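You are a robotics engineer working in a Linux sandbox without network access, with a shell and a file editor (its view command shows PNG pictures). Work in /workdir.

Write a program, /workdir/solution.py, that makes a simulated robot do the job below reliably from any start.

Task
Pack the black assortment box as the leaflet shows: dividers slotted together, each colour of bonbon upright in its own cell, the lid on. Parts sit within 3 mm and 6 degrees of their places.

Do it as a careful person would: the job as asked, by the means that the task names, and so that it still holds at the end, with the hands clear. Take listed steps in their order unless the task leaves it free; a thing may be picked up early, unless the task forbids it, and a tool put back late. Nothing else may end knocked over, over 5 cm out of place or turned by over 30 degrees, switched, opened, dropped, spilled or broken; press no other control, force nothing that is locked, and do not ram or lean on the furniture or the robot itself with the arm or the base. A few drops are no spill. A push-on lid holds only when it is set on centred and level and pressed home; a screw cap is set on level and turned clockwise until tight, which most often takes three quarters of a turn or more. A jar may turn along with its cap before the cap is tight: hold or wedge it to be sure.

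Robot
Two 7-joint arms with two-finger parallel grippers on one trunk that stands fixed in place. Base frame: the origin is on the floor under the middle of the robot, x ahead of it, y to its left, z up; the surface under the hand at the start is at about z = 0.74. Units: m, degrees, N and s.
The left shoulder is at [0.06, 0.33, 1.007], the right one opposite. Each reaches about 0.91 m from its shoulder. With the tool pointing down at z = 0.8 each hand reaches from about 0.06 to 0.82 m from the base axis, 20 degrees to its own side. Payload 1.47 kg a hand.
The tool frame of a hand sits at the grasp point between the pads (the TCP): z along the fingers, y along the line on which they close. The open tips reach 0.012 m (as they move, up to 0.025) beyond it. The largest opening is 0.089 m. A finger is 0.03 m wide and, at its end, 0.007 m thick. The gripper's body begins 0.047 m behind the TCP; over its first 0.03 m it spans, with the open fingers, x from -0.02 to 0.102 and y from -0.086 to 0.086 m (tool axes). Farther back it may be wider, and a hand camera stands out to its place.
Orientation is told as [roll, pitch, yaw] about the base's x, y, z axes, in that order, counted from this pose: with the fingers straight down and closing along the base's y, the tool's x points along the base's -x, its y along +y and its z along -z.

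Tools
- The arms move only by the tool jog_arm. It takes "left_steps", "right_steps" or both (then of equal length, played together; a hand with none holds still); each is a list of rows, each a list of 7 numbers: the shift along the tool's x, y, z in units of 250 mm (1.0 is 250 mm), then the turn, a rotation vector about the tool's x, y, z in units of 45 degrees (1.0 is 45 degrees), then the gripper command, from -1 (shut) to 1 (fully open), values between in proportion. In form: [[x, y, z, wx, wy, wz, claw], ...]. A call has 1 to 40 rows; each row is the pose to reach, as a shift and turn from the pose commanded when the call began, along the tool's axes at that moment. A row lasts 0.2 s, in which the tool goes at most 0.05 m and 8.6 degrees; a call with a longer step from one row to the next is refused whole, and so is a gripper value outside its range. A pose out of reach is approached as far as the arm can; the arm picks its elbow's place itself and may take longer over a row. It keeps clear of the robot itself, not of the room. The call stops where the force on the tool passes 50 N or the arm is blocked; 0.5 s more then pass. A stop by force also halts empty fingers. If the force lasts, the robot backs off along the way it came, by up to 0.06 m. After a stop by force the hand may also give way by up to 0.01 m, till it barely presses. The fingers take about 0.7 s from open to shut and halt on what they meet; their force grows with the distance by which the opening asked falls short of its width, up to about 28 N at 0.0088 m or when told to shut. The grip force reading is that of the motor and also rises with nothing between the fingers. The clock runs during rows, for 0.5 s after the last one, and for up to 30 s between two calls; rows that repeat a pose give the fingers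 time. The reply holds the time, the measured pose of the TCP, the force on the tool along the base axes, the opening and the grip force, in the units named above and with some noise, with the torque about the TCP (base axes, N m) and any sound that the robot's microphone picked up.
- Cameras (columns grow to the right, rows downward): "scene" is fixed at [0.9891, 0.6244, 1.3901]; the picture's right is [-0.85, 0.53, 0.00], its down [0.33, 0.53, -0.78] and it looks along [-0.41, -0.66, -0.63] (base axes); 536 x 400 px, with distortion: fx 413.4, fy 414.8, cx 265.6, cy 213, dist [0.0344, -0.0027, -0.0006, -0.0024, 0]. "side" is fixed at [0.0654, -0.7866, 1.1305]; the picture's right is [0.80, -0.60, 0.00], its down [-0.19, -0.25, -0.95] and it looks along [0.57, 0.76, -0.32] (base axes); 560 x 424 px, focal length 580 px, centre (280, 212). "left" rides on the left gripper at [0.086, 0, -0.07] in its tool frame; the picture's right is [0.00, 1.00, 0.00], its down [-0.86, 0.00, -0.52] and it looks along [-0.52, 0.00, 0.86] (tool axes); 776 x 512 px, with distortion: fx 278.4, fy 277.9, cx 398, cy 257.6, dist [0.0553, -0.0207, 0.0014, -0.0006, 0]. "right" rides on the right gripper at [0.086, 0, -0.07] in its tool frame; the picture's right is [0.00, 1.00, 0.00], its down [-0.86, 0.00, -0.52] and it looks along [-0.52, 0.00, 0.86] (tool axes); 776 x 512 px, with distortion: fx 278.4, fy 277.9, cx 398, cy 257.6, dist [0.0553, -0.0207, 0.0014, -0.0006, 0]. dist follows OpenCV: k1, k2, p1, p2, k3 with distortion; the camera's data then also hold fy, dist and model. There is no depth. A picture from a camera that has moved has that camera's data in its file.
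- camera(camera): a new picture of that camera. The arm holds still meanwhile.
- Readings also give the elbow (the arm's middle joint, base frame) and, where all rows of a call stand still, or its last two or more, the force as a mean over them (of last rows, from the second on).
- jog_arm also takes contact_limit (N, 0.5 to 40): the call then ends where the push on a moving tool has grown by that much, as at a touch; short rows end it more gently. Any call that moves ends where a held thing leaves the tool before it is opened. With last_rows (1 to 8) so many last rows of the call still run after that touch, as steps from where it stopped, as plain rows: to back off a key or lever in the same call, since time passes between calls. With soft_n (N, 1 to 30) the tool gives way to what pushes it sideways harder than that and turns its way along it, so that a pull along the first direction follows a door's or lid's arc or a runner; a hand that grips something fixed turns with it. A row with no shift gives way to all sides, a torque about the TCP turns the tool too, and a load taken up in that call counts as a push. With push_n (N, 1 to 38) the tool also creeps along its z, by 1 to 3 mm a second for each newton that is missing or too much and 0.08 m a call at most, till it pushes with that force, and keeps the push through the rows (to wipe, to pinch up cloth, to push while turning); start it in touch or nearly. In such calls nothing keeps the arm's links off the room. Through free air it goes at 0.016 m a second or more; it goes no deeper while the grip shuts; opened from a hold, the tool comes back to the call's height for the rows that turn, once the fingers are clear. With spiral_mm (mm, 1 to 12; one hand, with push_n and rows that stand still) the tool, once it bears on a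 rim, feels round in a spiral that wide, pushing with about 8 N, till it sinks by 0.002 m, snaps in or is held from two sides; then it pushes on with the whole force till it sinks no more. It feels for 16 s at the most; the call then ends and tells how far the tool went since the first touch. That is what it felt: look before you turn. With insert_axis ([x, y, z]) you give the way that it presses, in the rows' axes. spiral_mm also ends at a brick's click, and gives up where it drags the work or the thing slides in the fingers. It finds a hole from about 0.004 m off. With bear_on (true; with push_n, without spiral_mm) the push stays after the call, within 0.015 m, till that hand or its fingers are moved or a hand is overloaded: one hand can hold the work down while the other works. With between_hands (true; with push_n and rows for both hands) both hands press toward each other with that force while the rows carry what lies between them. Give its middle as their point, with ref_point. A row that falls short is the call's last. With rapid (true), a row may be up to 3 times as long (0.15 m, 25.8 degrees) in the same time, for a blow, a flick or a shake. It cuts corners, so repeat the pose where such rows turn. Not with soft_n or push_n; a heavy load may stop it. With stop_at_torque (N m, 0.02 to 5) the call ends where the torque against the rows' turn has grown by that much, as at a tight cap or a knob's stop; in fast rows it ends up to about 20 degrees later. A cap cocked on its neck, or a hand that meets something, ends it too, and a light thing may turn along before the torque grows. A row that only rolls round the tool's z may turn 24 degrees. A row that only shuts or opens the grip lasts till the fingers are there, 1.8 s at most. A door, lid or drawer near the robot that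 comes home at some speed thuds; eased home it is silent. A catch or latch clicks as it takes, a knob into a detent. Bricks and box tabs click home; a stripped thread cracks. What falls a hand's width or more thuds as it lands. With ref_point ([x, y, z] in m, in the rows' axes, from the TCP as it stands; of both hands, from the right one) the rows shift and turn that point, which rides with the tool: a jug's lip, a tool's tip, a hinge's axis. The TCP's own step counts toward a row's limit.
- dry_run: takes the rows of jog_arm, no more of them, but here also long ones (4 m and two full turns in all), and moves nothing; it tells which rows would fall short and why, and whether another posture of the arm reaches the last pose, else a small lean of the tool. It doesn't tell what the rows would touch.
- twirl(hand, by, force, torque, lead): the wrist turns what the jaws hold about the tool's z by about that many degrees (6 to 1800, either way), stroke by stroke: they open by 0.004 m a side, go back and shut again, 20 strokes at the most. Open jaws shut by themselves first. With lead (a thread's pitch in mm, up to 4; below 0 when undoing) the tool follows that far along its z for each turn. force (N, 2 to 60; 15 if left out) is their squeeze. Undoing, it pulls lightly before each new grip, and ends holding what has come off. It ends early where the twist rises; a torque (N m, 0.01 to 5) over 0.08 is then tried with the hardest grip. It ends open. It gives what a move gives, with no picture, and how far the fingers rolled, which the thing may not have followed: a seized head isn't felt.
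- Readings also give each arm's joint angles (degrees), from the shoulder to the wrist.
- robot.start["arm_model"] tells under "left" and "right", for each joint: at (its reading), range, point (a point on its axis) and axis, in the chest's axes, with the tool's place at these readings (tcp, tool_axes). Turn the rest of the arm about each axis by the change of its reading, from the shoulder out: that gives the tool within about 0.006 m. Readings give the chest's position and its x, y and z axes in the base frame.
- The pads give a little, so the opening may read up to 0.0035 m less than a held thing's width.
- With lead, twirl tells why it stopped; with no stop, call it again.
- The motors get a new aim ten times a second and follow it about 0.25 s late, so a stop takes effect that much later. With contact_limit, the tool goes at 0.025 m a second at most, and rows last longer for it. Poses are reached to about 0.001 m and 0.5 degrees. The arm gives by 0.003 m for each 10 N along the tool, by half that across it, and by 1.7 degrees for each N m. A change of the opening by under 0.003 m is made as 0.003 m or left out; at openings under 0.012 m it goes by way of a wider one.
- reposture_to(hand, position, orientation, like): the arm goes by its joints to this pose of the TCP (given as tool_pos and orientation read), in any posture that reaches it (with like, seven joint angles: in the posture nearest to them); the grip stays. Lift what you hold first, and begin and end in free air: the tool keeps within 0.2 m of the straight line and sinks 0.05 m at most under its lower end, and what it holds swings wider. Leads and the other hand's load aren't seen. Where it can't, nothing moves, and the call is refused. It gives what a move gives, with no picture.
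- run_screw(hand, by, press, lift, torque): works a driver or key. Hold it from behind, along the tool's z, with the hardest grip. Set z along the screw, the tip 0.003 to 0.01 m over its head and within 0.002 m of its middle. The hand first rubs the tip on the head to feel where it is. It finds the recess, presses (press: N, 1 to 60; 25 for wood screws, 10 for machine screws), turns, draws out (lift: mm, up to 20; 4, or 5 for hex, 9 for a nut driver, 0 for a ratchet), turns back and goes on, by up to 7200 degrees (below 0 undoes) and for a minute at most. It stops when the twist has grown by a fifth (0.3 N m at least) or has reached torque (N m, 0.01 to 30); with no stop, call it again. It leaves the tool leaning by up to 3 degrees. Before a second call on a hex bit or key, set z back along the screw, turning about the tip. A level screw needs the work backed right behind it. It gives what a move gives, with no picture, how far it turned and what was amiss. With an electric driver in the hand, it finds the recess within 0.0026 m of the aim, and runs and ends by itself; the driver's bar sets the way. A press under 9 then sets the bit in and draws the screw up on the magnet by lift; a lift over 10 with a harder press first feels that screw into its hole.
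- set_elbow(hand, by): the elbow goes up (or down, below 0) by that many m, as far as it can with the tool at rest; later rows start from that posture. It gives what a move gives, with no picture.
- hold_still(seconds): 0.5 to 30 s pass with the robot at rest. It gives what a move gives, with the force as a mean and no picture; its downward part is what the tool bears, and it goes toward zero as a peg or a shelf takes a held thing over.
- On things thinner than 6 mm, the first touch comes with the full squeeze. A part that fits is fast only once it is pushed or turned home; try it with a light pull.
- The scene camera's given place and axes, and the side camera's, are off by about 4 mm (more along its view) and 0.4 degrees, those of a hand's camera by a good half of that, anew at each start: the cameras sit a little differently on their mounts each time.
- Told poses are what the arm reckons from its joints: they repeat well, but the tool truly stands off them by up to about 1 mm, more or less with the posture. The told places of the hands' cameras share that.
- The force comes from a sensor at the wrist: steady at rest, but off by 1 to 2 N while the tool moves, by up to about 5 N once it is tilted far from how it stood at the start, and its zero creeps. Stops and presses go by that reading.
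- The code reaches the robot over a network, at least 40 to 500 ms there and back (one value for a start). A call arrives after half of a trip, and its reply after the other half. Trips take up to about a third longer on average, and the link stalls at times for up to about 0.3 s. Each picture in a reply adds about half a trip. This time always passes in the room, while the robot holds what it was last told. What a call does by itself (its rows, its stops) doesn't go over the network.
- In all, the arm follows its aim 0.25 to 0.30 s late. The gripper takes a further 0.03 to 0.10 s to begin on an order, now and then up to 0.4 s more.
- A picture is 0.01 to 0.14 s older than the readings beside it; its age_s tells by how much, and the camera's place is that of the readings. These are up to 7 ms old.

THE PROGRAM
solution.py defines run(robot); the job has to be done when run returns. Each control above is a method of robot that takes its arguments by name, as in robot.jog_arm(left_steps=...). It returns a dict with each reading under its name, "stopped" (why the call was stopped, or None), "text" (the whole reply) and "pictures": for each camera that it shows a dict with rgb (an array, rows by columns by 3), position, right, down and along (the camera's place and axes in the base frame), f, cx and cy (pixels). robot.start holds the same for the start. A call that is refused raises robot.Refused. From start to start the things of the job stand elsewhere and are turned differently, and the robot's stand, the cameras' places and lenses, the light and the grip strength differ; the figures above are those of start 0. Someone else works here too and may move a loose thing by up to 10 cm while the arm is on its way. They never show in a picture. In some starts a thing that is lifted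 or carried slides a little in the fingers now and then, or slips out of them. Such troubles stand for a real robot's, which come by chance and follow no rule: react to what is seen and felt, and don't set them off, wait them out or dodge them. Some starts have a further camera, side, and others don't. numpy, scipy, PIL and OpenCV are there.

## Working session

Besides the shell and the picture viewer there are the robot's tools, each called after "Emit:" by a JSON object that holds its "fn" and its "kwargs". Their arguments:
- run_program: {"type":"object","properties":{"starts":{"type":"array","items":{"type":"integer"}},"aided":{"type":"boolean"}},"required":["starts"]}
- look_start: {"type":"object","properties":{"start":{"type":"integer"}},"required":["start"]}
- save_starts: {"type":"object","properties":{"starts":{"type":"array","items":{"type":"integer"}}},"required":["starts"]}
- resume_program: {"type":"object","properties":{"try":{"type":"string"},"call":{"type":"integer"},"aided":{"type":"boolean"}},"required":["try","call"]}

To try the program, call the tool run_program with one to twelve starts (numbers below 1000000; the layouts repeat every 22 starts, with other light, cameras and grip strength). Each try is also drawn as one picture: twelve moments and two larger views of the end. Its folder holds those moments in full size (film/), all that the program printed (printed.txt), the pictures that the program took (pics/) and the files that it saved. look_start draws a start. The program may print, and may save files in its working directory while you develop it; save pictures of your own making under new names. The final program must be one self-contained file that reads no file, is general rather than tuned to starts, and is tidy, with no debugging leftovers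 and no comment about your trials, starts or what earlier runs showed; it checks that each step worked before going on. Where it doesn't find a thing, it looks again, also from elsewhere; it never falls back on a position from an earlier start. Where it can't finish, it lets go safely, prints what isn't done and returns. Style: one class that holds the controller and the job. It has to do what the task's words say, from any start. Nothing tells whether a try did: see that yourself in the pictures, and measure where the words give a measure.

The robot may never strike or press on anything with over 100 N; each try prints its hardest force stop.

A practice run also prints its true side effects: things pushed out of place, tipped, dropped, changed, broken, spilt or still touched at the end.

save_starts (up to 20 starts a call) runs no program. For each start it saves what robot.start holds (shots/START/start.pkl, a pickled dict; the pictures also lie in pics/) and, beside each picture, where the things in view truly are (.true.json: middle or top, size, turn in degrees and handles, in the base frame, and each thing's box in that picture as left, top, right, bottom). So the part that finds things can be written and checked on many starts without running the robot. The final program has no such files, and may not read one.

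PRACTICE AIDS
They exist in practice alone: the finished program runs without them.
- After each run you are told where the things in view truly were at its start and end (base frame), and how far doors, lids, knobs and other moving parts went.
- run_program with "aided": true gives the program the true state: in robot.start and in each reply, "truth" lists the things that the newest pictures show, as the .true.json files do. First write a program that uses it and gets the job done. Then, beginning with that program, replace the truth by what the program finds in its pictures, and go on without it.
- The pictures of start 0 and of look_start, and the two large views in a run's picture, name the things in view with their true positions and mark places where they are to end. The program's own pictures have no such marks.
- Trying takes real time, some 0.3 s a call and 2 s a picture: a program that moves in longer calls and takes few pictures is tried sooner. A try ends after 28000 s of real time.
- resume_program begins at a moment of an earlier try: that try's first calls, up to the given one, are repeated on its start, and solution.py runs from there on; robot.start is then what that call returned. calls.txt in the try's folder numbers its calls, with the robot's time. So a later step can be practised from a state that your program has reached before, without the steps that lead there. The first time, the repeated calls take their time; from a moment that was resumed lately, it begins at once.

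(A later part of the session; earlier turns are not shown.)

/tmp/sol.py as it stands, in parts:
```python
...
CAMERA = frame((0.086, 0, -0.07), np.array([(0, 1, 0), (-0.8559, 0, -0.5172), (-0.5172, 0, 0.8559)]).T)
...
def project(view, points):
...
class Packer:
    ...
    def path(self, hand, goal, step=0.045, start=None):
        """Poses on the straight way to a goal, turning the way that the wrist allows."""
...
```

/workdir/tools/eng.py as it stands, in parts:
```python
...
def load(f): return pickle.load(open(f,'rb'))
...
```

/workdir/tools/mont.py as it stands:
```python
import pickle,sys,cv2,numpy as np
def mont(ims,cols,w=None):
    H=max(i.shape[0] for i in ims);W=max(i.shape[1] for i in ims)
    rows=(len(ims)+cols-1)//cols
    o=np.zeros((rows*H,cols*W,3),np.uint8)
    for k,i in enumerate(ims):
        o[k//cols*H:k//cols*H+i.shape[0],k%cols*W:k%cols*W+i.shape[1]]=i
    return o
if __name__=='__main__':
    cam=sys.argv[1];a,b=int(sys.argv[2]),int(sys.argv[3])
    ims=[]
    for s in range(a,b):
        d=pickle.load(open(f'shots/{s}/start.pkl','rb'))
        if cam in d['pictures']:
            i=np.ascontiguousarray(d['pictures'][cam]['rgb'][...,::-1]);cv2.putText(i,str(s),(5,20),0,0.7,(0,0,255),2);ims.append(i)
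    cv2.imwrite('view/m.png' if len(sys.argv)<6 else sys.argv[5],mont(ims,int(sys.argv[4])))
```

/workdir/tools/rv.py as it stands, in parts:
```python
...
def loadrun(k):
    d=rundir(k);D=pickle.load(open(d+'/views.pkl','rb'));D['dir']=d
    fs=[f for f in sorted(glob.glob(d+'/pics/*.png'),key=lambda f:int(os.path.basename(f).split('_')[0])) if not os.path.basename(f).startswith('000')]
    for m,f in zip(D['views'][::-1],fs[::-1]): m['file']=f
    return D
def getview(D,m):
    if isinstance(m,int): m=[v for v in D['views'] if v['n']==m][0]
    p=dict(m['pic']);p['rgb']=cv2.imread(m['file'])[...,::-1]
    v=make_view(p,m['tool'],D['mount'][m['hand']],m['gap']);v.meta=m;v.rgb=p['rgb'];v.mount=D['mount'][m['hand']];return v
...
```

```bash
cd /workdir; grep -n "coconut" runs/012_start3/log.txt | cut -c1-200 | head -30; echo; grep -n espresso runs/012_start24/log.txt | cut -c1-200 | head -14; echo;  sed -n '/PLAN short divider/,/PLAN cherry/p' runs/012_start21/log.txt | tail -22 | cut -c1-200; echo; sed -n '/PLAN lime/,/PLAN lemon/p' runs/012_start37/log.txt | cut -c1-200
```

```text
154:   PLAN coconut [561 -217 757] lean 27 left yaw -177 tilt 27 cost 0.86 room 0.258 twist 63 spare 0.060
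158:   FIT refine coconut [561.9 -218.4 759.8] yaw 168.1 lean 26.8 d[0.4 -1.2 3.1][-1.3 -0.8 0.0] 1.00/47 TRUE [561 -218 757] foot 738 yaw -105 tilt 27
159:   PLAN coconut [561 -219 757] lean 0 right yaw -195 tilt 8 cost 0.79 room 0.215 twist -30 spare 0.244
163:   FIT refine coconut [561.6 -218.3 758.1] yaw -0.0 lean 0.0 d[0.3 0.3 0.7][-0.0 -0.0 -0.0] 0.55/24 TRUE [561 -218 757] foot 738 yaw -105 tilt 27
164:   PLAN coconut [681 -9 758] lean 50 right yaw -93 tilt 42 cost 3.74 room 0.107 twist 80 spare 0.084
167:   FIT refine coconut [681.8 -7.9 758.2] yaw -95.3 lean 46.4 d[0.5 0.7 -0.1][1.5 -3.9 0.0] 0.12/6 TRUE [561 -218 757] foot 738 yaw -105 tilt 27
168:   PLAN coconut [627 -9 759] lean 50 right yaw -93 tilt 34 cost 3.37 room 0.162 twist 74 spare 0.127
171:   FIT refine coconut [622.6 -9.3 759.6] yaw -95.9 lean 51.9 d[-4.8 -0.5 0.9][-2.4 1.7 0.0] 0.08/4 TRUE [561 -218 757] foot 738 yaw -105 tilt 27
172:   PLAN coconut [610 84 760] lean 54 left yaw -200 tilt 34 cost 584.01 room 0.082 twist -5 spare -0.007
176:   FIT refine coconut [608.3 86.8 761.4] yaw 0.0 lean 53.9 d[-2.1 2.8 1.7][0.0 0.0 0.0] 0.17/5 TRUE [561 -218 757] foot 738 yaw -105 tilt 27
177:   PLAN coconut [610 47 760] lean 54 left yaw -200 tilt 35 cost 638.99 room 0.084 twist -2 spare -0.020
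180:   FIT refine coconut [610.1 48.1 760.1] yaw 0.1 lean 54.3 d[-0.1 1.0 0.1][0.0 -0.0 0.0] 0.14/6 TRUE [561 -218 757] foot 738 yaw -105 tilt 27
181:   PLAN coconut [677 125 762] lean 46 left yaw -268 tilt 46 cost 3.09 room 0.129 twist -89 spare 0.103
184:   FIT refine coconut [679.6 121.4 762.0] yaw 95.2 lean 44.5 d[3.1 -3.2 -0.2][0.9 -1.6 0.0] 0.09/4 TRUE [561 -218 757] foot 738 yaw -105 tilt 27
190:   PLAN coconut [562 -218 756] lean 0 right yaw -195 tilt 8 cost 0.82 room 0.215 twist -30 spare 0.243
194:   FIT refine coconut [561.8 -218.1 758.3] yaw -0.0 lean 0.0 d[0.2 0.0 1.8][-0.0 -0.0 -0.0] 0.52/23 TRUE [561 -218 757] foot 738 yaw -105 tilt 27
209:RuntimeError: the coconut could not be gripped

223:   PLAN espresso [415 16 753] lean 63 left yaw -267 tilt 47 cost 0.43 room 0.407 twist -82 spare 0.343
227:   FIT refine espresso [415.0 19.0 744.1] yaw 94.8 lean 51.8 d[0.2 3.1 -9.4][-0.2 -11.6 -0.4] 0.88/30 TRUE [415 19 753] foot 740 yaw -165 tilt 0
228:   PLAN espresso [416 19 754] lean 0 left yaw -180 tilt 0 cost -0.33 room 0.383 twist 41 spare 0.252
231:   FIT refine espresso [416.0 19.0 753.8] yaw 0.0 lean 0.0 d[0.4 -0.4 -0.4][0.0 -0.0 0.0] 0.91/31 TRUE [415 19 753] foot 740 yaw -165 tilt 0
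232:   PLAN espresso [416 19 754] lean 94 left yaw -171 tilt 78 cost 244.83 room 0.548 twist 117 spare 0.308
235:   FIT refine espresso [410.5 18.8 751.4] yaw 174.5 lean 89.7 d[-5.5 -0.1 -2.3][0.3 -4.0 0.0] 1.00/40 TRUE [415 19 753] foot 740 yaw -165 tilt 0
241:   PLAN espresso [418 15 755] lean 68 left yaw -243 tilt 52 cost 0.50 room 0.436 twist -67 spare 0.388
245:   FIT refine espresso [414.0 20.8 753.0] yaw 119.8 lean 65.9 d[-3.7 5.7 -1.7][3.5 -2.2 0.0] 0.57/23 TRUE [415 19 753] foot 740 yaw -165 tilt 0
246:   PLAN espresso [415 19 753] lean 0 left yaw -180 tilt 0 cost -0.33 room 0.383 twist 41 spare 0.253
249:   FIT refine espresso [415.7 19.0 753.4] yaw -0.0 lean 0.0 d[1.0 -0.2 -0.1][0.0 -0.0 0.0] 0.97/33 TRUE [415 19 753] foot 740 yaw -165 tilt 0
250:   PLAN espresso [416 19 754] lean 92 left yaw -172 tilt 76 cost 203.78 room 0.545 twist 116 spare 0.317
254:   FIT refine espresso [410.5 18.9 750.7] yaw -174.8 lean 86.2 d[-5.5 -0.1 -3.2][1.2 -6.2 -0.1] 0.95/38 TRUE [415 19 753] foot 740 yaw -165 tilt 0
255:   PLAN espresso [413 19 754] lean 15 left yaw -156 tilt 15 cost -0.29 room 0.355 twist 59 spare 0.224
258:   FIT refine espresso [417.1 20.3 755.0] yaw 24.3 lean 5.9 d[3.9 1.1 1.3][0.1 -9.2 0.0] 0.92/36 TRUE [415 19 753] foot 740 yaw -165 tilt 0

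   PLAN short divider [550 143 743] lean 0 left yaw -244 tilt 0 cost -0.22 room 0.207 twist -45 spare 0.214
36 t64 put_divider/take/travel l [541.0 161.1 827.8] e[-0.6 0.4 -0.1][0.3 0.0 -0.1] F[0.1 0.0 -0.1] T[0.01 0.02 -0.01] g20.0/0.1 q7 -45
37 LOOK put_divider/take l
   FIT refine short divider [550.2 142.6 743.4] yaw 115.9 lean 0.0 d[0.2 -0.5 0.8][-0.0 -0.0 0.3] 1.00/68 TRUE [549 145 755] foot 744 yaw -64 tilt 0
38 t68 put_divider/take l [541.8 159.9 779.3] e[0.1 -0.2 0.7][-0.0 0.1 -0.1] F[-0.1 0.3 0.4] T[-0.04 -0.01 -0.01] g20.0/0.1 q7 -47
39 LOOK put_divider/take l
   FIT refine short divider [550.2 142.5 743.7] yaw 115.9 lean 0.0 d[-0.0 -0.1 0.2][-0.0 0.0 0.0] 0.98/133 TRUE [549 145 755] foot 744 yaw -64 tilt 0
40 t70 put_divider/take/close_on/set_gap l [541.7 159.9 779.3] e[-0.0 -0.2 0.5][-0.0 0.1 -0.0] F[0.0 0.2 0.4] T[-0.03 0.00 -0.01] g2.4/25.1 q7 -47
41 t73 put_divider/travel l [593.0 38.9 839.1] e[-41.6 101.3 27.3][0.1 0.2 -28.7] F[0.1 0.0 -0.5] T[0.02 0.01 0.00] g0.0/22.4 q7 -3 stopped in row 10 (left hand): the held thing left the tool; the com
42 LOOK put_divider l
   FIT refit_box box [654.1 -41.4 740.0] yaw -90.2 lean 0.0 d[0.0 0.1 -0.0][0.0 -0.0 0.0] 1.00/102 TRUE [653 -40 751] foot 740 yaw -90 tilt 0
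   FIT in_hand short divider [610.3 29.6 803.5] yaw 151.1 lean 0.0 d[0.0 0.0 -0.0][-0.0 0.0 -0.0] 0.00/0 TRUE [653 -19 757] foot 746 yaw 0 tilt 0
43 t80 put_divider/move l [634.5 -62.2 801.7] e[-0.1 0.1 0.9][-0.0 -0.1 -0.0] F[0.2 -0.1 0.0] T[0.02 0.03 0.00] g0.0/22.4 q7 31
44 t82 put_divider/move l [634.4 -62.5 794.0] e[-0.2 -0.2 0.2][-0.0 -0.1 -0.1] F[0.2 0.0 0.4] T[0.01 0.03 0.00] g0.0/22.8 q7 30
45 t84 put_divider/move l [634.4 -62.4 780.2] e[-0.2 -0.0 0.3][-0.0 -0.1 -0.1] F[0.1 0.2 0.2] T[-0.03 0.02 -0.01] g0.0/23.5 q7 30
46 LOOK put_divider l
47 t86 put_divider/let_go/set_gap l [634.4 -62.3 780.4] e[-0.1 0.1 0.4][-0.0 -0.0 -0.1] F[0.0 0.2 0.4] T[-0.02 0.00 -0.01] g14.0/0.1 q7 30
48 t88 put_divider/let_go/move l [634.7 -62.2 824.6] e[0.2 0.2 -0.4][-0.0 -0.0 0.0] F[0.0 -0.2 0.0] T[0.05 0.00 0.00] g14.0/0.2 q7 31
49 LOOK put_divider l
   FIT refit_box box [654.4 -41.3 739.0] yaw -90.2 lean 0.0 d[0.3 0.1 -1.0][0.0 0.0 -0.0] 0.97/160 TRUE [653 -40 751] foot 740 yaw -90 tilt 0
   FIT put_divider short divider [653.3 -62.3 745.4] yaw 179.8 lean 0.3 d[-0.9 0.0 0.2][0.0 0.3 -0.1] 0.06/4 TRUE [653 -19 757] foot 746 yaw 0 tilt 0
   PLAN cherry [737 -382 756] lean 0 right yaw -180 tilt 8 cost 0.05 room 0.100 twist 5 spare 0.083

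   PLAN lime [738 -242 751] lean 0 right yaw -45 tilt 16 cost 1.10 room 0.031 twist 121 spare 0.083
66 t106 put_bonbon/take/travel r [724.2 -225.7 823.2] e[0.8 1.5 0.5][-0.1 -0.0 0.1] F[-0.2 -0.5 -0.4] T[0.08 -0.03 0.02] g44.0/0.0 q7 -97
67 LOOK put_bonbon/take r
   FIT refine lime [738.2 -242.4 750.3] yaw -0.0 lean 0.0 d[0.1 -0.7 -1.1][-0.0 -0.0 -0.0] 0.85/47 TRUE [738 -242 753] foot 740 yaw -64 tilt 0
   FIT refine lime [738.2 -242.5 750.3] yaw -0.0 lean 0.0 d[0.3 -0.3 -0.5][-0.0 -0.0 -0.0] 0.85/47 TRUE [738 -242 753] foot 740 yaw -64 tilt 0
68 t110 put_bonbon/take r [733.7 -237.1 773.9] e[0.4 0.5 0.4][-0.1 -0.0 -0.0] F[-0.2 -0.3 -0.3] T[0.01 -0.05 0.02] g44.0/0.1 q7 -96
69 LOOK put_bonbon/take r
   FIT refine lime [737.5 -241.8 751.4] yaw -0.0 lean 0.0 d[-0.7 0.7 1.2][0.0 0.0 -0.0] 0.83/91 TRUE [738 -242 753] foot 740 yaw -64 tilt 0
70 t111 put_bonbon/take/close_on/settle/move r [733.8 -237.1 774.3] e[1.0 0.2 0.2][-0.1 -0.0 -0.0] F[-0.2 -0.2 -0.4] T[0.00 -0.05 0.01] g44.0/0.0 q7 -96
71 t112 put_bonbon/take/close_on/settle/move r [732.6 -237.5 775.4] e[0.5 -0.3 1.1][-0.0 -0.1 0.0] F[-0.4 -0.5 -0.5] T[0.05 -0.08 0.02] g44.0/0.1 q7 -96
72 t112 put_bonbon/take/close_on/set_gap r [732.5 -237.7 774.2] e[0.4 -0.5 -0.1][-0.1 -0.0 -0.0] F[-0.5 -0.4 -0.3] T[0.05 -0.09 0.02] g27.2/4.6 q7 -96
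73 t117 put_bonbon/travel r [682.2 -142.2 842.8] e[6.8 -96.2 26.4][-0.2 -0.3 105.4] F[-0.2 -0.1 -0.6] T[0.01 -0.03 0.02] g27.2/4.4 q7 -9 right hand out of reach, approached as far as the arm can: row 
74 LOOK put_bonbon r
   FIT refit_box box [652.9 -40.1 739.6] yaw -90.2 lean 0.0 d[0.1 -0.3 -0.4][0.0 0.0 -0.2] 0.81/136 TRUE [653 -40 751] foot 740 yaw -90 tilt 0
   FIT in_hand lime [676.1 -145.8 820.3] yaw -104.7 lean 0.4 d[-0.7 -0.2 0.4][-0.0 0.0 -0.0] 0.74/34 TRUE [676 -146 822] foot 809 yaw -169 tilt 0
75 t118 put_bonbon/move r [680.5 -138.5 840.3] e[5.0 -92.1 44.5][-0.4 -0.3 101.1] F[-0.2 -0.5 -0.6] T[0.07 -0.02 -0.01] g27.2/5.2 q7 -5 right hand out of reach, approached as far as the arm can: row 2
76 LOOK put_bonbon r
   FIT refit_box box [652.9 -40.0 739.3] yaw -90.2 lean 0.0 d[0.0 0.1 -0.7][0.0 0.0 0.0] 0.80/138 TRUE [653 -40 751] foot 740 yaw -90 tilt 0
   FIT in_hand lime [674.3 -141.4 817.1] yaw -109.2 lean 0.5 d[-0.7 -0.0 0.4][0.0 0.0 -0.0] 0.76/35 TRUE [675 -141 819] foot 806 yaw -174 tilt 1
77 t120 put_bonbon/settle/move r [678.6 -132.1 837.3] e[3.0 -85.8 41.8][-0.4 -0.8 93.1] F[-0.3 -0.4 -0.6] T[0.05 -0.03 -0.02] g27.2/5.1 q7 1 right hand out of reach, approached as far as the arm can: 
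78 t125 put_bonbon/settle/move r [675.6 -46.9 795.4] e[0.0 -0.6 -0.1][0.0 -0.2 0.1] F[-0.1 -0.3 -0.6] T[0.05 -0.01 0.00] g27.2/4.5 q7 84
79 t127 put_bonbon/settle/move r [675.7 -45.8 795.3] e[0.1 0.3 -0.3][0.0 -0.1 0.0] F[-0.1 -0.4 -0.4] T[0.07 -0.02 -0.01] g27.2/4.5 q7 84
80 t128 put_bonbon/let_go/set_gap r [675.3 -45.8 795.3] e[-0.3 0.3 -0.3][-0.0 0.1 0.0] F[-0.7 -0.5 -1.0] T[0.10 -0.09 -0.04] g33.6/0.0 q7 84
81 t129 put_bonbon/let_go/move r [678.3 -57.9 838.3] e[-0.4 0.3 -0.5][-0.0 0.1 0.0] F[-0.3 -0.7 -1.1] T[0.13 -0.05 -0.03] g33.6/0.1 q7 85
82 LOOK put_bonbon r
   FIT refit_box box [653.4 -39.7 739.5] yaw -90.2 lean 0.0 d[0.5 0.2 -0.5][-0.0 0.0 -0.0] 0.75/118 TRUE [653 -39 751] foot 740 yaw -90 tilt 0
   FIT put_bonbon lime [672.7 -40.2 757.7] yaw -90.2 lean 0.0 d[-1.8 -0.4 0.0][-0.0 -0.0 -0.0] 0.21/11 TRUE [672 -45 759] foot 746 yaw 77 tilt 0
   PLAN lemon [547 -324 753] lean 0 right yaw -180 tilt 0 cost -0.09 room 0.172 twist -1 spare 0.237
```

```bash
cd /workdir && grep -h "left the tool\|out of reach" runs/012_*/log.txt | cut -c1-50; sed -n 40,44p runs/012_start21/calls.txt | cut -c1-600; sed -n 73,75p runs/012_start37/calls.txt | cut -c1-900; ls runs/012_start11 runs/012_start11/pics runs/012_start21/film
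```

```text
41 t73 put_divider/travel l [593.0 38.9 839.1] e[-
156 t271 put_bonbon/take/travel l [346.1 11.8 788.
157 t272 put_bonbon/take/travel/move l [346.0 11.7
161 t281 put_bonbon/take/travel l [380.8 -2.6 841.
110 t216 put_bonbon/take/travel l [631.0 123.0 847
112 t218 put_bonbon/take/travel l [631.0 122.2 847
73 t117 put_bonbon/travel r [682.2 -142.2 842.8] e
75 t118 put_bonbon/move r [680.5 -138.5 840.3] e[5
77 t120 put_bonbon/settle/move r [678.6 -132.1 837
40 69.9 s jog_arm
41 72.7 s jog_arm
42 73.0 s camera
43 80.0 s jog_arm
44 81.9 s jog_arm
73 117.3 s jog_arm
74 117.4 s camera
75 118.5 s jog_arm
runs/012_start11:
calls.txt
film
film.png
log.txt
pics
printed.txt
solution.py
views.pkl

runs/012_start11/pics:
000_left.json
000_left.png
000_right.json
000_right.png
000_scene.json
000_scene.png
000_side.json
000_side.png
003_left.json
003_left.png
004_right.json
004_right.png
006_left.json
006_left.png
007_right.json
007_right.png

runs/012_start21/film:
00_0s.png
01_22s.png
02_34s.png
03_52s.png
04_70s.png
05_93s.png
06_108s.png
07_129s.png
08_160s.png
09_198s.png
10_226s.png
11_266s.png
```

View /workdir/runs/012_start21/film.png

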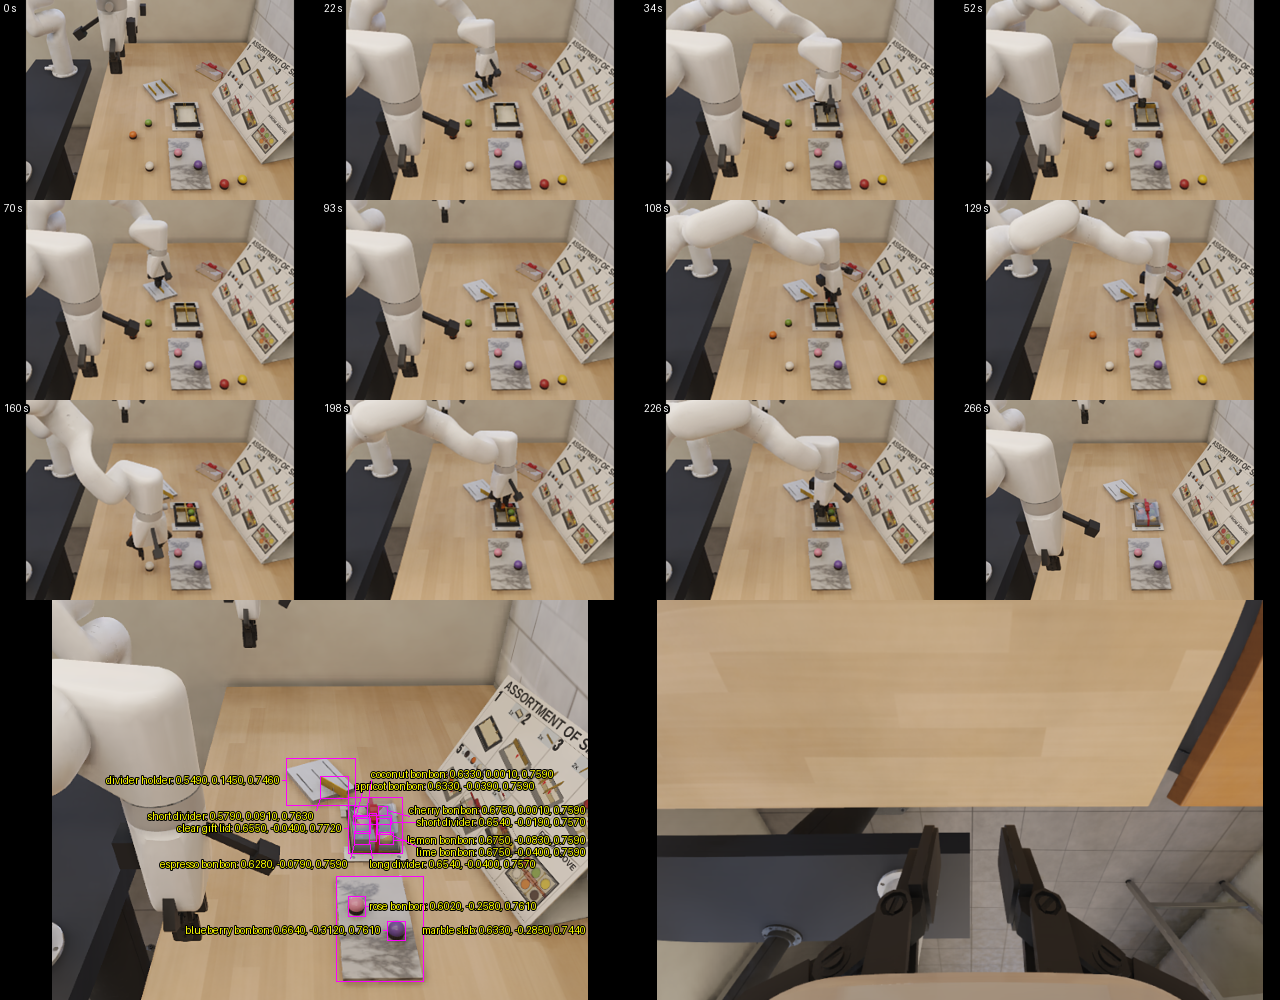

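```bash
cd /workdir && for r in 3 21 10 24 37; do echo == $r; grep -h "FIT in_hand" runs/012_start$r/log.txt | awk '{ $1="";$2=""; print}' | sed 's/yaw [-0-9.]* lean [0-9.]* d/d/; s/ yaw.*tilt/ tilt/' | cut -c1-150; done; grep -h "left the tool" runs/012_*/log.txt | cut -c100-; grep -h "out of reach" runs/012_start37/log.txt | cut -c100-
```

```text
== 3
  long divider [654.9 59.8 775.9] d[0.0 0.0 -0.1][-0.0 0.0 -0.0] 0.95/36 TRUE [655 62 788] foot 776 tilt 0
  short divider [653.0 80.1 775.3] d[0.2 -0.0 -0.2][-0.0 0.0 -0.2] 0.95/39 TRUE [652 81 787] foot 775 tilt 0
  short divider [654.3 38.9 776.5] d[0.7 -0.0 -0.2][-0.0 0.0 -0.1] 0.95/39 TRUE [653 39 788] foot 777 tilt 0
  cherry [673.9 102.5 791.3] d[-1.4 -0.1 1.6][-0.0 0.0 0.0] 0.94/34 TRUE [673 103 792] foot 779 tilt 0
  cherry [674.4 101.1 773.0] d[0.0 0.3 -0.5][-0.0 -0.0 0.0] 0.74/25 TRUE [673 103 771] foot 758 tilt 0
  lime [674.4 60.0 793.9] d[-0.0 0.1 -1.7][0.0 0.0 -0.0] 0.74/32 TRUE [673 61 793] foot 780 tilt 0
  lime [674.2 59.9 771.8] d[-0.6 -0.3 -0.9][-0.0 -0.0 0.0] 0.44/19 TRUE [673 61 771] foot 759 tilt 0
  lemon [674.4 18.0 793.8] d[0.2 0.1 -0.5][0.0 -0.0 0.0] 0.70/23 TRUE [674 17 794] foot 781 tilt 0
  lemon [674.9 19.6 777.5] d[1.9 0.0 -3.1][-0.0 0.0 0.0] 0.61/19 TRUE [674 19 775] foot 762 tilt 0
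== 21
  long divider [654.6 -41.6 776.3] d[-0.9 0.1 -0.6][-0.0 -0.0 0.1] 0.93/43 TRUE [655 -40 788] foot 777 tilt 0
  short divider [654.1 -21.5 775.9] d[-0.3 -0.0 0.1][-0.0 -0.0 -0.0] 0.88/35 TRUE [652 -20 788] foot 777 tilt 0
  short divider [610.3 29.6 803.5] d[0.0 0.0 -0.0][-0.0 0.0 -0.0] 0.00/0 TRUE [653 -19 757] foot 746 tilt 0
  cherry [675.8 0.1 792.5] d[-1.0 0.1 0.9][-0.0 0.0 -0.0] 0.89/34 TRUE [675 1 793] foot 780 tilt 0
  cherry [675.7 0.3 772.9] d[0.0 -0.0 -0.5][-0.0 0.0 0.0] 0.46/17 TRUE [674 1 772] foot 759 tilt 0
  lime [674.6 -42.1 793.0] d[-0.1 0.3 -0.4][-0.0 0.0 -0.0] 0.67/28 TRUE [674 -40 793] foot 780 tilt 0
  lime [675.4 -41.6 773.4] d[0.3 -0.3 -0.8][-0.0 -0.0 0.0] 0.62/25 TRUE [674 -40 773] foot 760 tilt 0
  lemon [674.8 -83.6 793.1] d[-0.2 -0.2 -0.3][0.0 0.0 -0.0] 0.81/30 TRUE [674 -83 793] foot 780 tilt 0
  lemon [675.6 -83.7 773.9] d[0.7 -0.1 -1.5][0.0 0.0 0.0] 0.65/24 TRUE [674 -83 772] foot 760 tilt 0
  coconut [632.3 0.5 795.8] d[0.1 -0.1 -2.0][0.0 0.0 0.0] 0.63/26 TRUE [631 0 794] foot 781 tilt 0
  coconut [633.5 0.7 774.7] d[0.1 -0.1 -2.1][0.0 0.0 0.0] 0.64/27 TRUE [632 0 773] foot 760 tilt 0
  apricot [633.1 -42.0 792.9] d[0.3 0.0 0.2][-0.0 -0.0 0.0] 0.76/31 TRUE [633 -41 794] foot 781 tilt 0
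  apricot [633.0 -40.9 771.3] d[-0.1 0.1 0.7][-0.0 -0.0 0.0] 0.72/31 TRUE [633 -40 773] foot 760 tilt 0
  espresso [632.7 -83.0 792.4] d[-0.2 -0.5 0.9][-0.0 -0.0 0.0] 0.45/13 TRUE [632 -81 792] foot 773 tilt 23
  espresso [632.6 -82.7 771.4] d[-0.4 -0.8 0.9][0.0 0.0 0.0] 0.43/13 TRUE [631 -82 771] foot 752 tilt 23
  lid [653.9 -41.8 787.0] d[0.4 -0.1 -0.6][0.0 0.7 0.3] 0.91/60 TRUE [654 -40 813] foot 786 tilt 0
== 10
  long divider [602.7 -89.3 777.0] d[-0.1 -0.0 -0.8][0.0 -0.0 -0.0] 1.00/38 TRUE [603 -88 788] foot 777 tilt 0
  short divider [604.6 -68.1 776.7] d[0.9 -0.0 0.1][-0.0 0.0 0.0] 0.79/30 TRUE [606 -68 788] foot 777 tilt 0
  short divider [604.5 -111.6 775.6] d[0.1 -0.0 0.1][-0.0 0.0 0.2] 0.89/34 TRUE [603 -111 787] foot 776 tilt 0
  cherry [625.5 -47.8 791.7] d[-0.6 0.1 0.6][-0.0 -0.0 -0.0] 0.52/24 TRUE [625 -48 793] foot 780 tilt 0
  cherry [625.4 -48.4 772.4] d[-0.2 0.1 -0.1][-0.0 -0.0 0.0] 0.64/29 TRUE [625 -48 773] foot 760 tilt 0
  lime [624.8 -90.5 793.9] d[-0.1 0.1 -0.9][0.0 -0.0 -0.0] 0.68/30 TRUE [624 -91 794] foot 781 tilt 0
  lime [624.7 -90.4 772.8] d[-0.3 -0.1 -0.7][0.0 -0.0 -0.0] 0.53/23 TRUE [624 -91 773] foot 760 tilt 0
  lemon [624.6 -132.6 793.2] d[-0.5 -0.1 0.3][-0.0 -0.0 -0.0] 0.64/30 TRUE [624 -131 795] foot 782 tilt 0
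  lemon [624.6 -132.5 773.3] d[-0.3 -0.1 0.1][-0.0 0.0 -0.0] 0.79/37 TRUE [625 -131 774] foot 762 tilt 0
  coconut [581.6 -48.6 790.1] d[-1.0 -0.0 1.7][0.0 -0.0 0.0] 0.76/32 TRUE [580 -48 790] foot 777 tilt 0
  coconut [582.1 -47.9 770.1] d[-0.8 -0.1 1.5][-0.0 -0.0 0.0] 0.52/22 TRUE [581 -48 770] foot 757 tilt 0
  apricot [583.5 -90.4 792.0] d[-0.3 0.1 -0.3][0.0 0.0 0.0] 0.86/32 TRUE [583 -90 793] foot 780 tilt 0
  apricot [583.9 -91.0 775.1] d[1.3 -0.1 -2.7][-0.0 0.0 -0.0] 0.74/26 TRUE [583 -90 774] foot 761 tilt 0
  espresso [582.9 -132.1 792.6] d[-0.7 -0.1 0.2][0.0 0.0 -0.0] 0.80/24 TRUE [582 -131 793] foot 780 tilt 0
  espresso [583.1 -132.0 772.3] d[-0.8 0.0 0.4][0.0 0.0 0.0] 0.63/19 TRUE [582 -131 773] foot 760 tilt 0
  lid [603.1 -89.8 786.2] d[0.2 -0.0 -0.4][-0.0 -0.5 0.1] 0.76/45 TRUE [603 -89 812] foot 786 tilt 0
== 24
  long divider [654.0 60.1 776.7] d[0.4 0.1 -0.2][0.0 -0.0 0.2] 1.00/32 TRUE [654 61 787] foot 776 tilt 1
  short divider [653.9 81.4 776.6] d[0.5 0.1 -0.1][0.0 -0.0 0.2] 0.88/36 TRUE [652 81 787] foot 776 tilt 0
  short divider [654.6 39.1 776.8] d[0.2 0.1 0.1][0.0 -0.0 0.1] 0.88/37 TRUE [653 39 788] foot 777 tilt 0
  cherry [673.4 102.0 791.5] d[-1.4 -0.1 1.2][0.0 0.0 -0.0] 0.89/33 TRUE [673 102 794] foot 781 tilt 0
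  cherry [674.5 101.9 775.1] d[1.0 -0.2 -2.5][0.0 0.0 -0.0] 0.50/17 TRUE [673 102 773] foot 760 tilt 0
  lime [674.0 59.6 792.2] d[-0.8 -0.0 0.7][0.0 0.0 0.0] 0.79/30 TRUE [674 60 794] foot 781 tilt 0
  lime [675.0 59.4 771.8] d[0.2 0.4 -0.6][-0.0 0.0 0.0] 0.42/16 TRUE [674 59 772] foot 760 tilt 0
  lemon [673.6 17.9 793.7] d[0.1 0.3 -0.5][0.0 -0.0 -0.0] 0.63/27 TRUE [674 19 793] foot 780 tilt 0
  lemon [674.9 16.3 774.8] d[0.4 0.1 -1.0][0.0 -0.0 0.0] 0.69/29 TRUE [675 17 773] foot 760 tilt 0
  coconut [632.7 101.2 793.0] d[-0.2 -0.0 0.7][-0.0 -0.0 0.0] 0.93/27 TRUE [632 101 792] foot 780 tilt 0
  coconut [633.2 101.3 775.0] d[0.9 -0.1 -1.0][-0.0 -0.0 0.0] 0.86/24 TRUE [632 102 772] foot 759 tilt 0
  apricot [633.7 59.5 792.5] d[0.2 0.3 -0.2][-0.0 0.0 0.0] 0.53/23 TRUE [633 59 793] foot 780 tilt 0
  apricot [632.5 58.8 770.8] d[-0.3 0.1 0.5][-0.0 -0.0 0.0] 0.52/23 TRUE [632 59 772] foot 760 tilt 0
== 37
  long divider [652.7 -38.8 775.4] d[0.1 -0.1 -0.3][0.0 0.0 0.0] 1.00/45 TRUE [652 -37 786] foot 774 tilt 0
  short divider [653.2 -19.6 775.3] d[-0.4 -0.0 -0.3][0.0 -0.0 -0.0] 0.95/38 TRUE [652 -19 785] foot 774 tilt 0
  short divider [653.8 -61.6 776.0] d[0.3 -0.0 0.1][-0.0 -0.0 0.0] 0.90/38 TRUE [652 -61 787] foot 776 tilt 0
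  cherry [672.6 1.6 793.9] d[-1.2 -0.1 0.4][0.0 0.0 0.0] 0.71/30 TRUE [673 1 795] foot 782 tilt 0
  cherry [673.0 1.7 773.2] d[-0.6 0.0 -0.3][0.0 0.0 0.0] 0.76/31 TRUE [673 2 774] foot 761 tilt 0
  lime [676.1 -145.8 820.3] d[-0.7 -0.2 0.4][-0.0 0.0 -0.0] 0.74/34 TRUE [676 -146 822] foot 809 tilt 0
  lime [674.3 -141.4 817.1] d[-0.7 -0.0 0.4][0.0 0.0 -0.0] 0.76/35 TRUE [675 -141 819] foot 806 tilt 1
  lemon [673.7 -82.7 791.7] d[-1.0 -0.1 0.8][0.0 0.0 -0.0] 0.84/36 TRUE [674 -83 793] foot 780 tilt 0
  lemon [673.1 -81.7 770.2] d[-0.7 -0.0 0.5][-0.0 0.0 0.0] 0.74/32 TRUE [673 -82 771] foot 759 tilt 0
  coconut [631.0 2.8 792.9] d[-0.0 -0.6 0.4][0.0 0.0 0.0] 0.58/25 TRUE [632 3 794] foot 781 tilt 0
  coconut [631.1 3.2 772.9] d[0.0 -0.2 -0.2][-0.0 -0.0 -0.0] 0.71/30 TRUE [632 3 773] foot 760 tilt 0
  apricot [632.4 -38.8 792.8] d[0.2 0.2 -0.7][-0.0 0.0 -0.0] 0.79/33 TRUE [632 -39 793] foot 780 tilt 0
  apricot [632.1 -39.8 772.5] d[-0.2 0.1 -0.2][-0.0 -0.0 0.0] 0.62/26 TRUE [632 -40 773] foot 760 tilt 0
  espresso [632.0 -81.0 793.6] d[-0.3 -0.1 0.9][0.0 0.0 -0.0] 0.79/22 TRUE [632 -81 795] foot 782 tilt 0
  espresso [631.9 -80.8 772.3] d[-0.5 -0.2 1.1][0.0 0.0 0.0] 0.76/22 TRUE [632 -81 774] foot 761 tilt 0
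  lid [653.2 -39.0 786.2] d[0.3 -0.2 0.3][0.0 -0.6 0.7] 1.00/52 TRUE [653 -40 812] foot 786 tilt 0
[0.02 0.01 0.00] g0.0/22.4 q7 -3 stopped in row 10 (left hand): the held thing left the tool; the commanded pose is now the measured one STOP
6] T[0.01 -0.03 0.02] g27.2/4.4 q7 -9 right hand out of reach, approached as far as the arm can: row 20 (row 20: the arm is stretched; short by 0.004 m and 4.
 T[0.07 -0.02 -0.01] g27.2/5.2 q7 -5 right hand out of reach, approached as far as the arm can: row 2 (row 2: the arm is stretched; short by 0.004 m and 3.0 
 -0.6] T[0.05 -0.03 -0.02] g27.2/5.1 q7 1 right hand out of reach, approached as far as the arm can: row 2 (row 2: the arm is stretched; short by 0.009 m and 8.0 
```

```bash
cd /workdir && python - <<'E'
import sys; sys.path.insert(0,'tools')
import cv2
from mont import mont
ims=[cv2.imread(f'runs/012_start11/pics/{n}.png') for n in ['000_left','000_right','003_left','004_right','006_left','007_right']]
cv2.imwrite('view/a.png',cv2.resize(mont(ims,2),None,fx=.8,fy=.8,interpolation=cv2.INTER_AREA))
E
```

```text
(no output)
```

View /workdir/view/a.png

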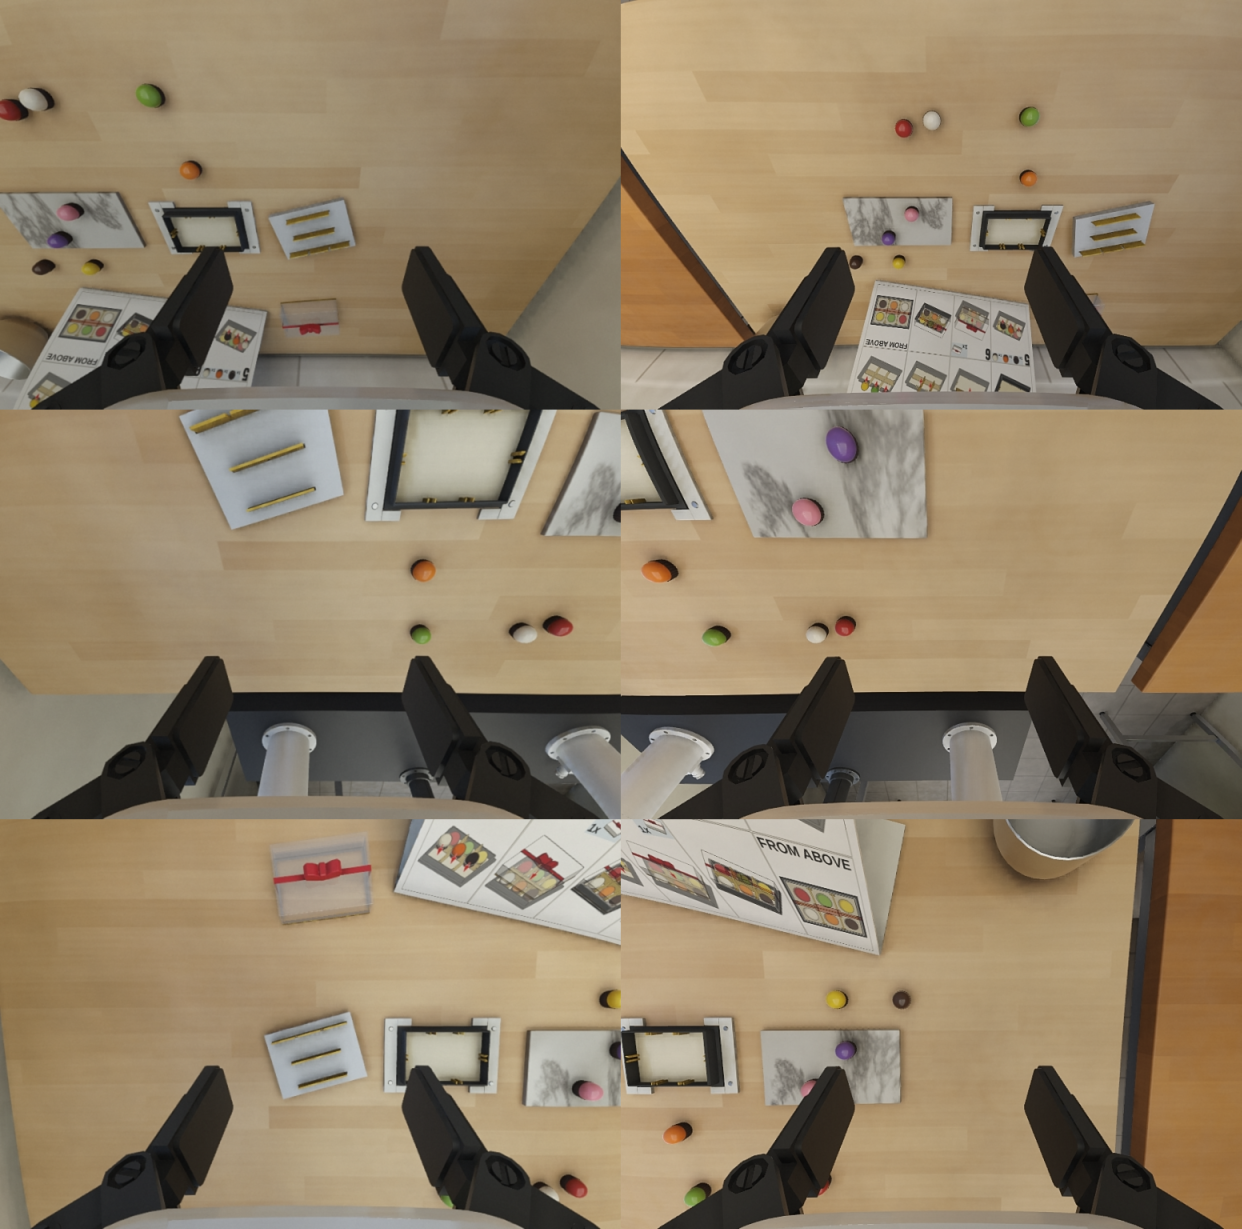

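```bash
cd /workdir && python - <<'E'
import pickle,numpy as np
np.set_printoptions(precision=0,suppress=True,linewidth=200)
for s in range(40):
    d=pickle.load(open(f'shots/{s}/start.pkl','rb'))
    if s in (0,1,2,3,24,30,37) or abs(d['left_joint angles'][5]-75)>25 or abs(d['right_joint angles'][5]-75)>25:
      print(s,*[f"{np.array(d[h+'_joint angles'])} {np.array(d[h+'_tool_pos'])*1e3} {np.array(d[h+'_orientation'])}" for h in('left','right')])
for h in ('left','right'):
  for j in d['arm_model'][h]['joints'] if 'joints' in d['arm_model'][h] else []: print(j)
print(d['arm_model']['left'].keys())
E
grep -c . runs/012_start37/log.txt; grep " r \[" runs/012_start37/log.txt | awk '{print $3,$5,$6,$7,$NF}' | head -8
```

```text
0 [  58.  -10.  -28.  113.   -5.   77. -148.] [ 443.  131. 1053.] [ 0.  0. -0.] [  81.  -30.  -50.  126.  -23.   75. -139.] [ 420. -192. 1013.] [0. 0. 0.]
1 [  87.  -31.  -64.  120.  -28.   76. -145.] [ 472.  251. 1008.] [ 0. -0.  0.] [  82.  -27.  -50.  125.  -21.   74. -139.] [ 426. -181. 1013.] [0. 0. 0.]
2 [  39.  -18.  -15.  124.   -5.   73. -154.] [ 422.  190. 1029.] [0. 0. 0.] [  56.  -11.  -26.  114.   -5.   76. -149.] [ 443. -136. 1048.] [0. 0. 0.]
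3 [  31.  -22.  -19.  130.   -7.   71. -164.] [ 423.  268. 1012.] [ 0.  0. -0.] [  97.  -30.  -65.  122.  -28.   74. -136.] [ 454. -185.  998.] [ 0. -0.  0.]
24 [-54. -15.   8. 114.   2.  81. 133.] [ 344.  613. 1079.] [ 0. -0.  0.] [  82.  -29.  -47.  117.  -21.   84. -139.] [ 422. -192. 1070.] [ 0. -0. -0.]
30 [-65. -37.  52. 122.  29.  84. 157.] [ 439.  305. 1047.] [0. 0. 0.] [  38.  -11.    1.  113.    0.   77. -141.] [ 387.  -60. 1058.] [ 0.  0. -0.]
37 [ 127.  -37.  -95.  100.  -38.   79. -141.] [569. 212. 985.] [ 0. -0.  0.] [-37.   8.  -4. 103.   1.  70. 139.] [ 452. -665.  996.] [ 0.  0. -0.]
dict_keys(['at', 'range', 'point', 'axis', 'slides', 'tcp', 'tool_axes'])
263
get_bearings/survey [500.1 -259.6 980.0] 8
get_bearings/survey [639.6 -310.4 1010.0] 4
put_divider/take/park/travel [380.1 -459.4 980.7] -22
put_bonbon/take/travel [630.2 -178.7 831.3] 42
put_bonbon/take [636.0 -182.7 782.7] 44
put_bonbon/take/close_on/settle/move [636.3 -184.1 782.7] 44
put_bonbon/take/close_on/set_gap [636.3 -183.6 782.8] 43
put_bonbon/travel [670.2 1.0 816.9] 26
```

```bash
cd /workdir && for r in 3 21 10 24 37; do echo == $r; grep -h "FIT put_" runs/012_start$r/log.txt | awk '{ $1="";$2=""; print}' | sed 's/yaw [-0-9.]* lean [0-9.]* d/d/; s/ yaw.*tilt/ tilt/' | cut -c1-150 | grep -v divider; done; python - <<'E'
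import sys; sys.path.insert(0,'/workdir/tools')
from rv import *
ims=[]
for r,name in [(24,'espresso'),(21,'espresso'),(10,'espresso'),(37,'espresso'),(3,'coconut')]:
    import rv
    rv.rundir=lambda k:f'/workdir/runs/012_start{k}'
    D=rv.loadrun(r);k=0
    for m in D['views']:
        t=[t for t in m['truth'] if name in t['name']]
        if t and norm((m['tool']@CAMERA)[:3,3]-t[0]['centre'])<0.19 and k<4 and norm(m['tool'][:2,3]-t[0]['centre'][:2])<0.05:
            v=getview(D,m);u,w=project(v,t[0]['centre']);k+=1
            ims.append(cv2.resize(cv2.getRectSubPix(np.ascontiguousarray(v.rgb[...,::-1]),(110,110),(u,w)),None,fx=2.2,fy=2.2,interpolation=cv2.INTER_CUBIC))
    while k<4: ims.append(ims[-1]*0);k+=1
cv2.imwrite('/workdir/view/a.png',mont(ims,4))
E
```

```text
== 3
  cherry [673.4 101.3 758.2] d[-1.0 0.0 0.5][0.0 -0.0 -0.0] 0.84/31 TRUE [673 102 759] foot 746 tilt 0
  lime [672.7 60.0 757.3] d[-1.4 0.6 0.2][0.0 -0.0 -0.0] 0.57/28 TRUE [672 61 759] foot 746 tilt 0
  lemon [672.9 20.2 758.5] d[-1.3 1.9 0.3][-0.0 -0.0 -0.0] 1.00/27 TRUE [673 20 759] foot 746 tilt 0
== 21
  cherry [674.7 -0.7 757.8] d[-0.4 -1.2 0.3][0.0 0.0 0.0] 0.73/32 TRUE [674 1 759] foot 746 tilt 0
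  lime [674.6 -41.7 757.6] d[-0.4 -0.0 0.2][0.0 -0.0 -0.0] 0.68/32 TRUE [674 -40 759] foot 746 tilt 0
  lemon [674.8 -83.7 757.9] d[-0.0 -0.4 0.3][0.0 0.0 0.0] 0.81/35 TRUE [675 -83 759] foot 746 tilt 0
  coconut [632.9 -0.0 758.0] d[-0.1 -0.6 0.3][-0.0 0.0 0.0] 0.75/36 TRUE [632 1 759] foot 746 tilt 0
  apricot [633.2 -40.7 757.8] d[0.0 0.5 0.2][0.0 -0.0 0.0] 0.77/36 TRUE [632 -39 759] foot 746 tilt 0
  espresso [631.5 -82.7 757.5] d[-1.4 0.7 0.1][0.0 -0.0 0.0] 0.29/10 TRUE [627 -79 759] foot 746 tilt 0
  lid [654.9 -41.8 745.7] d[0.9 -0.3 -0.3][-0.0 1.0 -0.0] 1.00/76 TRUE [655 -40 772] foot 746 tilt 0
== 10
  cherry [624.5 -47.4 757.9] d[-0.1 0.9 0.2][0.0 -0.0 0.0] 0.38/20 TRUE [625 -48 759] foot 746 tilt 0
  lime [624.5 -91.6 757.9] d[-0.4 -1.5 0.4][0.0 -0.0 0.0] 0.62/29 TRUE [624 -91 759] foot 746 tilt 0
  lemon [625.6 -133.3 758.1] d[0.9 -0.8 0.3][-0.0 0.0 0.0] 0.45/25 TRUE [625 -132 759] foot 746 tilt 0
  coconut [580.4 -48.0 758.4] d[-2.9 0.1 0.3][-0.0 0.0 0.0] 0.55/26 TRUE [581 -48 759] foot 746 tilt 0
  apricot [581.4 -90.8 757.6] d[-1.6 -0.2 0.3][0.0 -0.0 0.0] 0.65/24 TRUE [582 -91 759] foot 746 tilt 0
  espresso [582.8 -130.5 757.6] d[-0.0 1.6 0.1][0.0 -0.0 -0.0] 0.56/19 TRUE [583 -131 759] foot 746 tilt 0
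  lid [604.2 -90.2 746.4] d[0.6 -0.8 0.4][-0.0 -0.4 0.1] 0.97/64 TRUE [604 -90 772] foot 746 tilt 0
== 24
  cherry [672.9 101.7 757.3] d[-1.3 -0.2 0.2][0.0 -0.0 0.0] 0.59/22 TRUE [673 102 759] foot 746 tilt 0
  lime [673.5 60.3 757.7] d[-0.7 0.6 0.2][0.0 0.0 -0.0] 0.63/27 TRUE [673 60 759] foot 746 tilt 0
  lemon [674.7 17.9 758.5] d[0.0 0.4 0.2][0.0 0.0 -0.0] 0.77/36 TRUE [674 18 759] foot 746 tilt 0
  coconut [633.2 102.0 758.6] d[0.4 0.0 0.3][-0.0 0.0 -0.0] 1.00/31 TRUE [633 101 759] foot 746 tilt 0
  apricot [632.5 57.3 757.4] d[0.3 -1.7 0.3][0.0 0.0 0.0] 0.55/27 TRUE [632 59 759] foot 746 tilt 0
== 37
  cherry [673.1 1.2 757.2] d[-0.7 -1.0 0.2][0.0 0.0 0.0] 0.67/30 TRUE [673 1 759] foot 746 tilt 0
  lime [672.7 -40.2 757.7] d[-1.8 -0.4 0.0][-0.0 -0.0 -0.0] 0.21/11 TRUE [672 -45 759] foot 746 tilt 0
  lemon [672.9 -82.9 757.6] d[-0.6 -1.9 0.4][-0.0 0.0 -0.0] 0.53/25 TRUE [673 -82 759] foot 746 tilt 0
  coconut [634.2 1.6 757.8] d[1.9 -1.2 0.3][0.0 -0.0 -0.0] 0.66/35 TRUE [634 2 759] foot 746 tilt 0
  apricot [631.7 -40.6 758.3] d[-0.5 -1.3 0.2][0.0 -0.0 0.0] 0.64/30 TRUE [632 -41 759] foot 746 tilt 0
  espresso [632.3 -80.0 757.1] d[0.0 0.8 0.1][0.0 -0.0 -0.0] 0.54/19 TRUE [632 -81 759] foot 746 tilt 0
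  lid [654.7 -38.7 745.6] d[1.2 -0.6 -0.4][0.0 0.1 0.7] 1.00/76 TRUE [654 -39 772] foot 746 tilt 0
```

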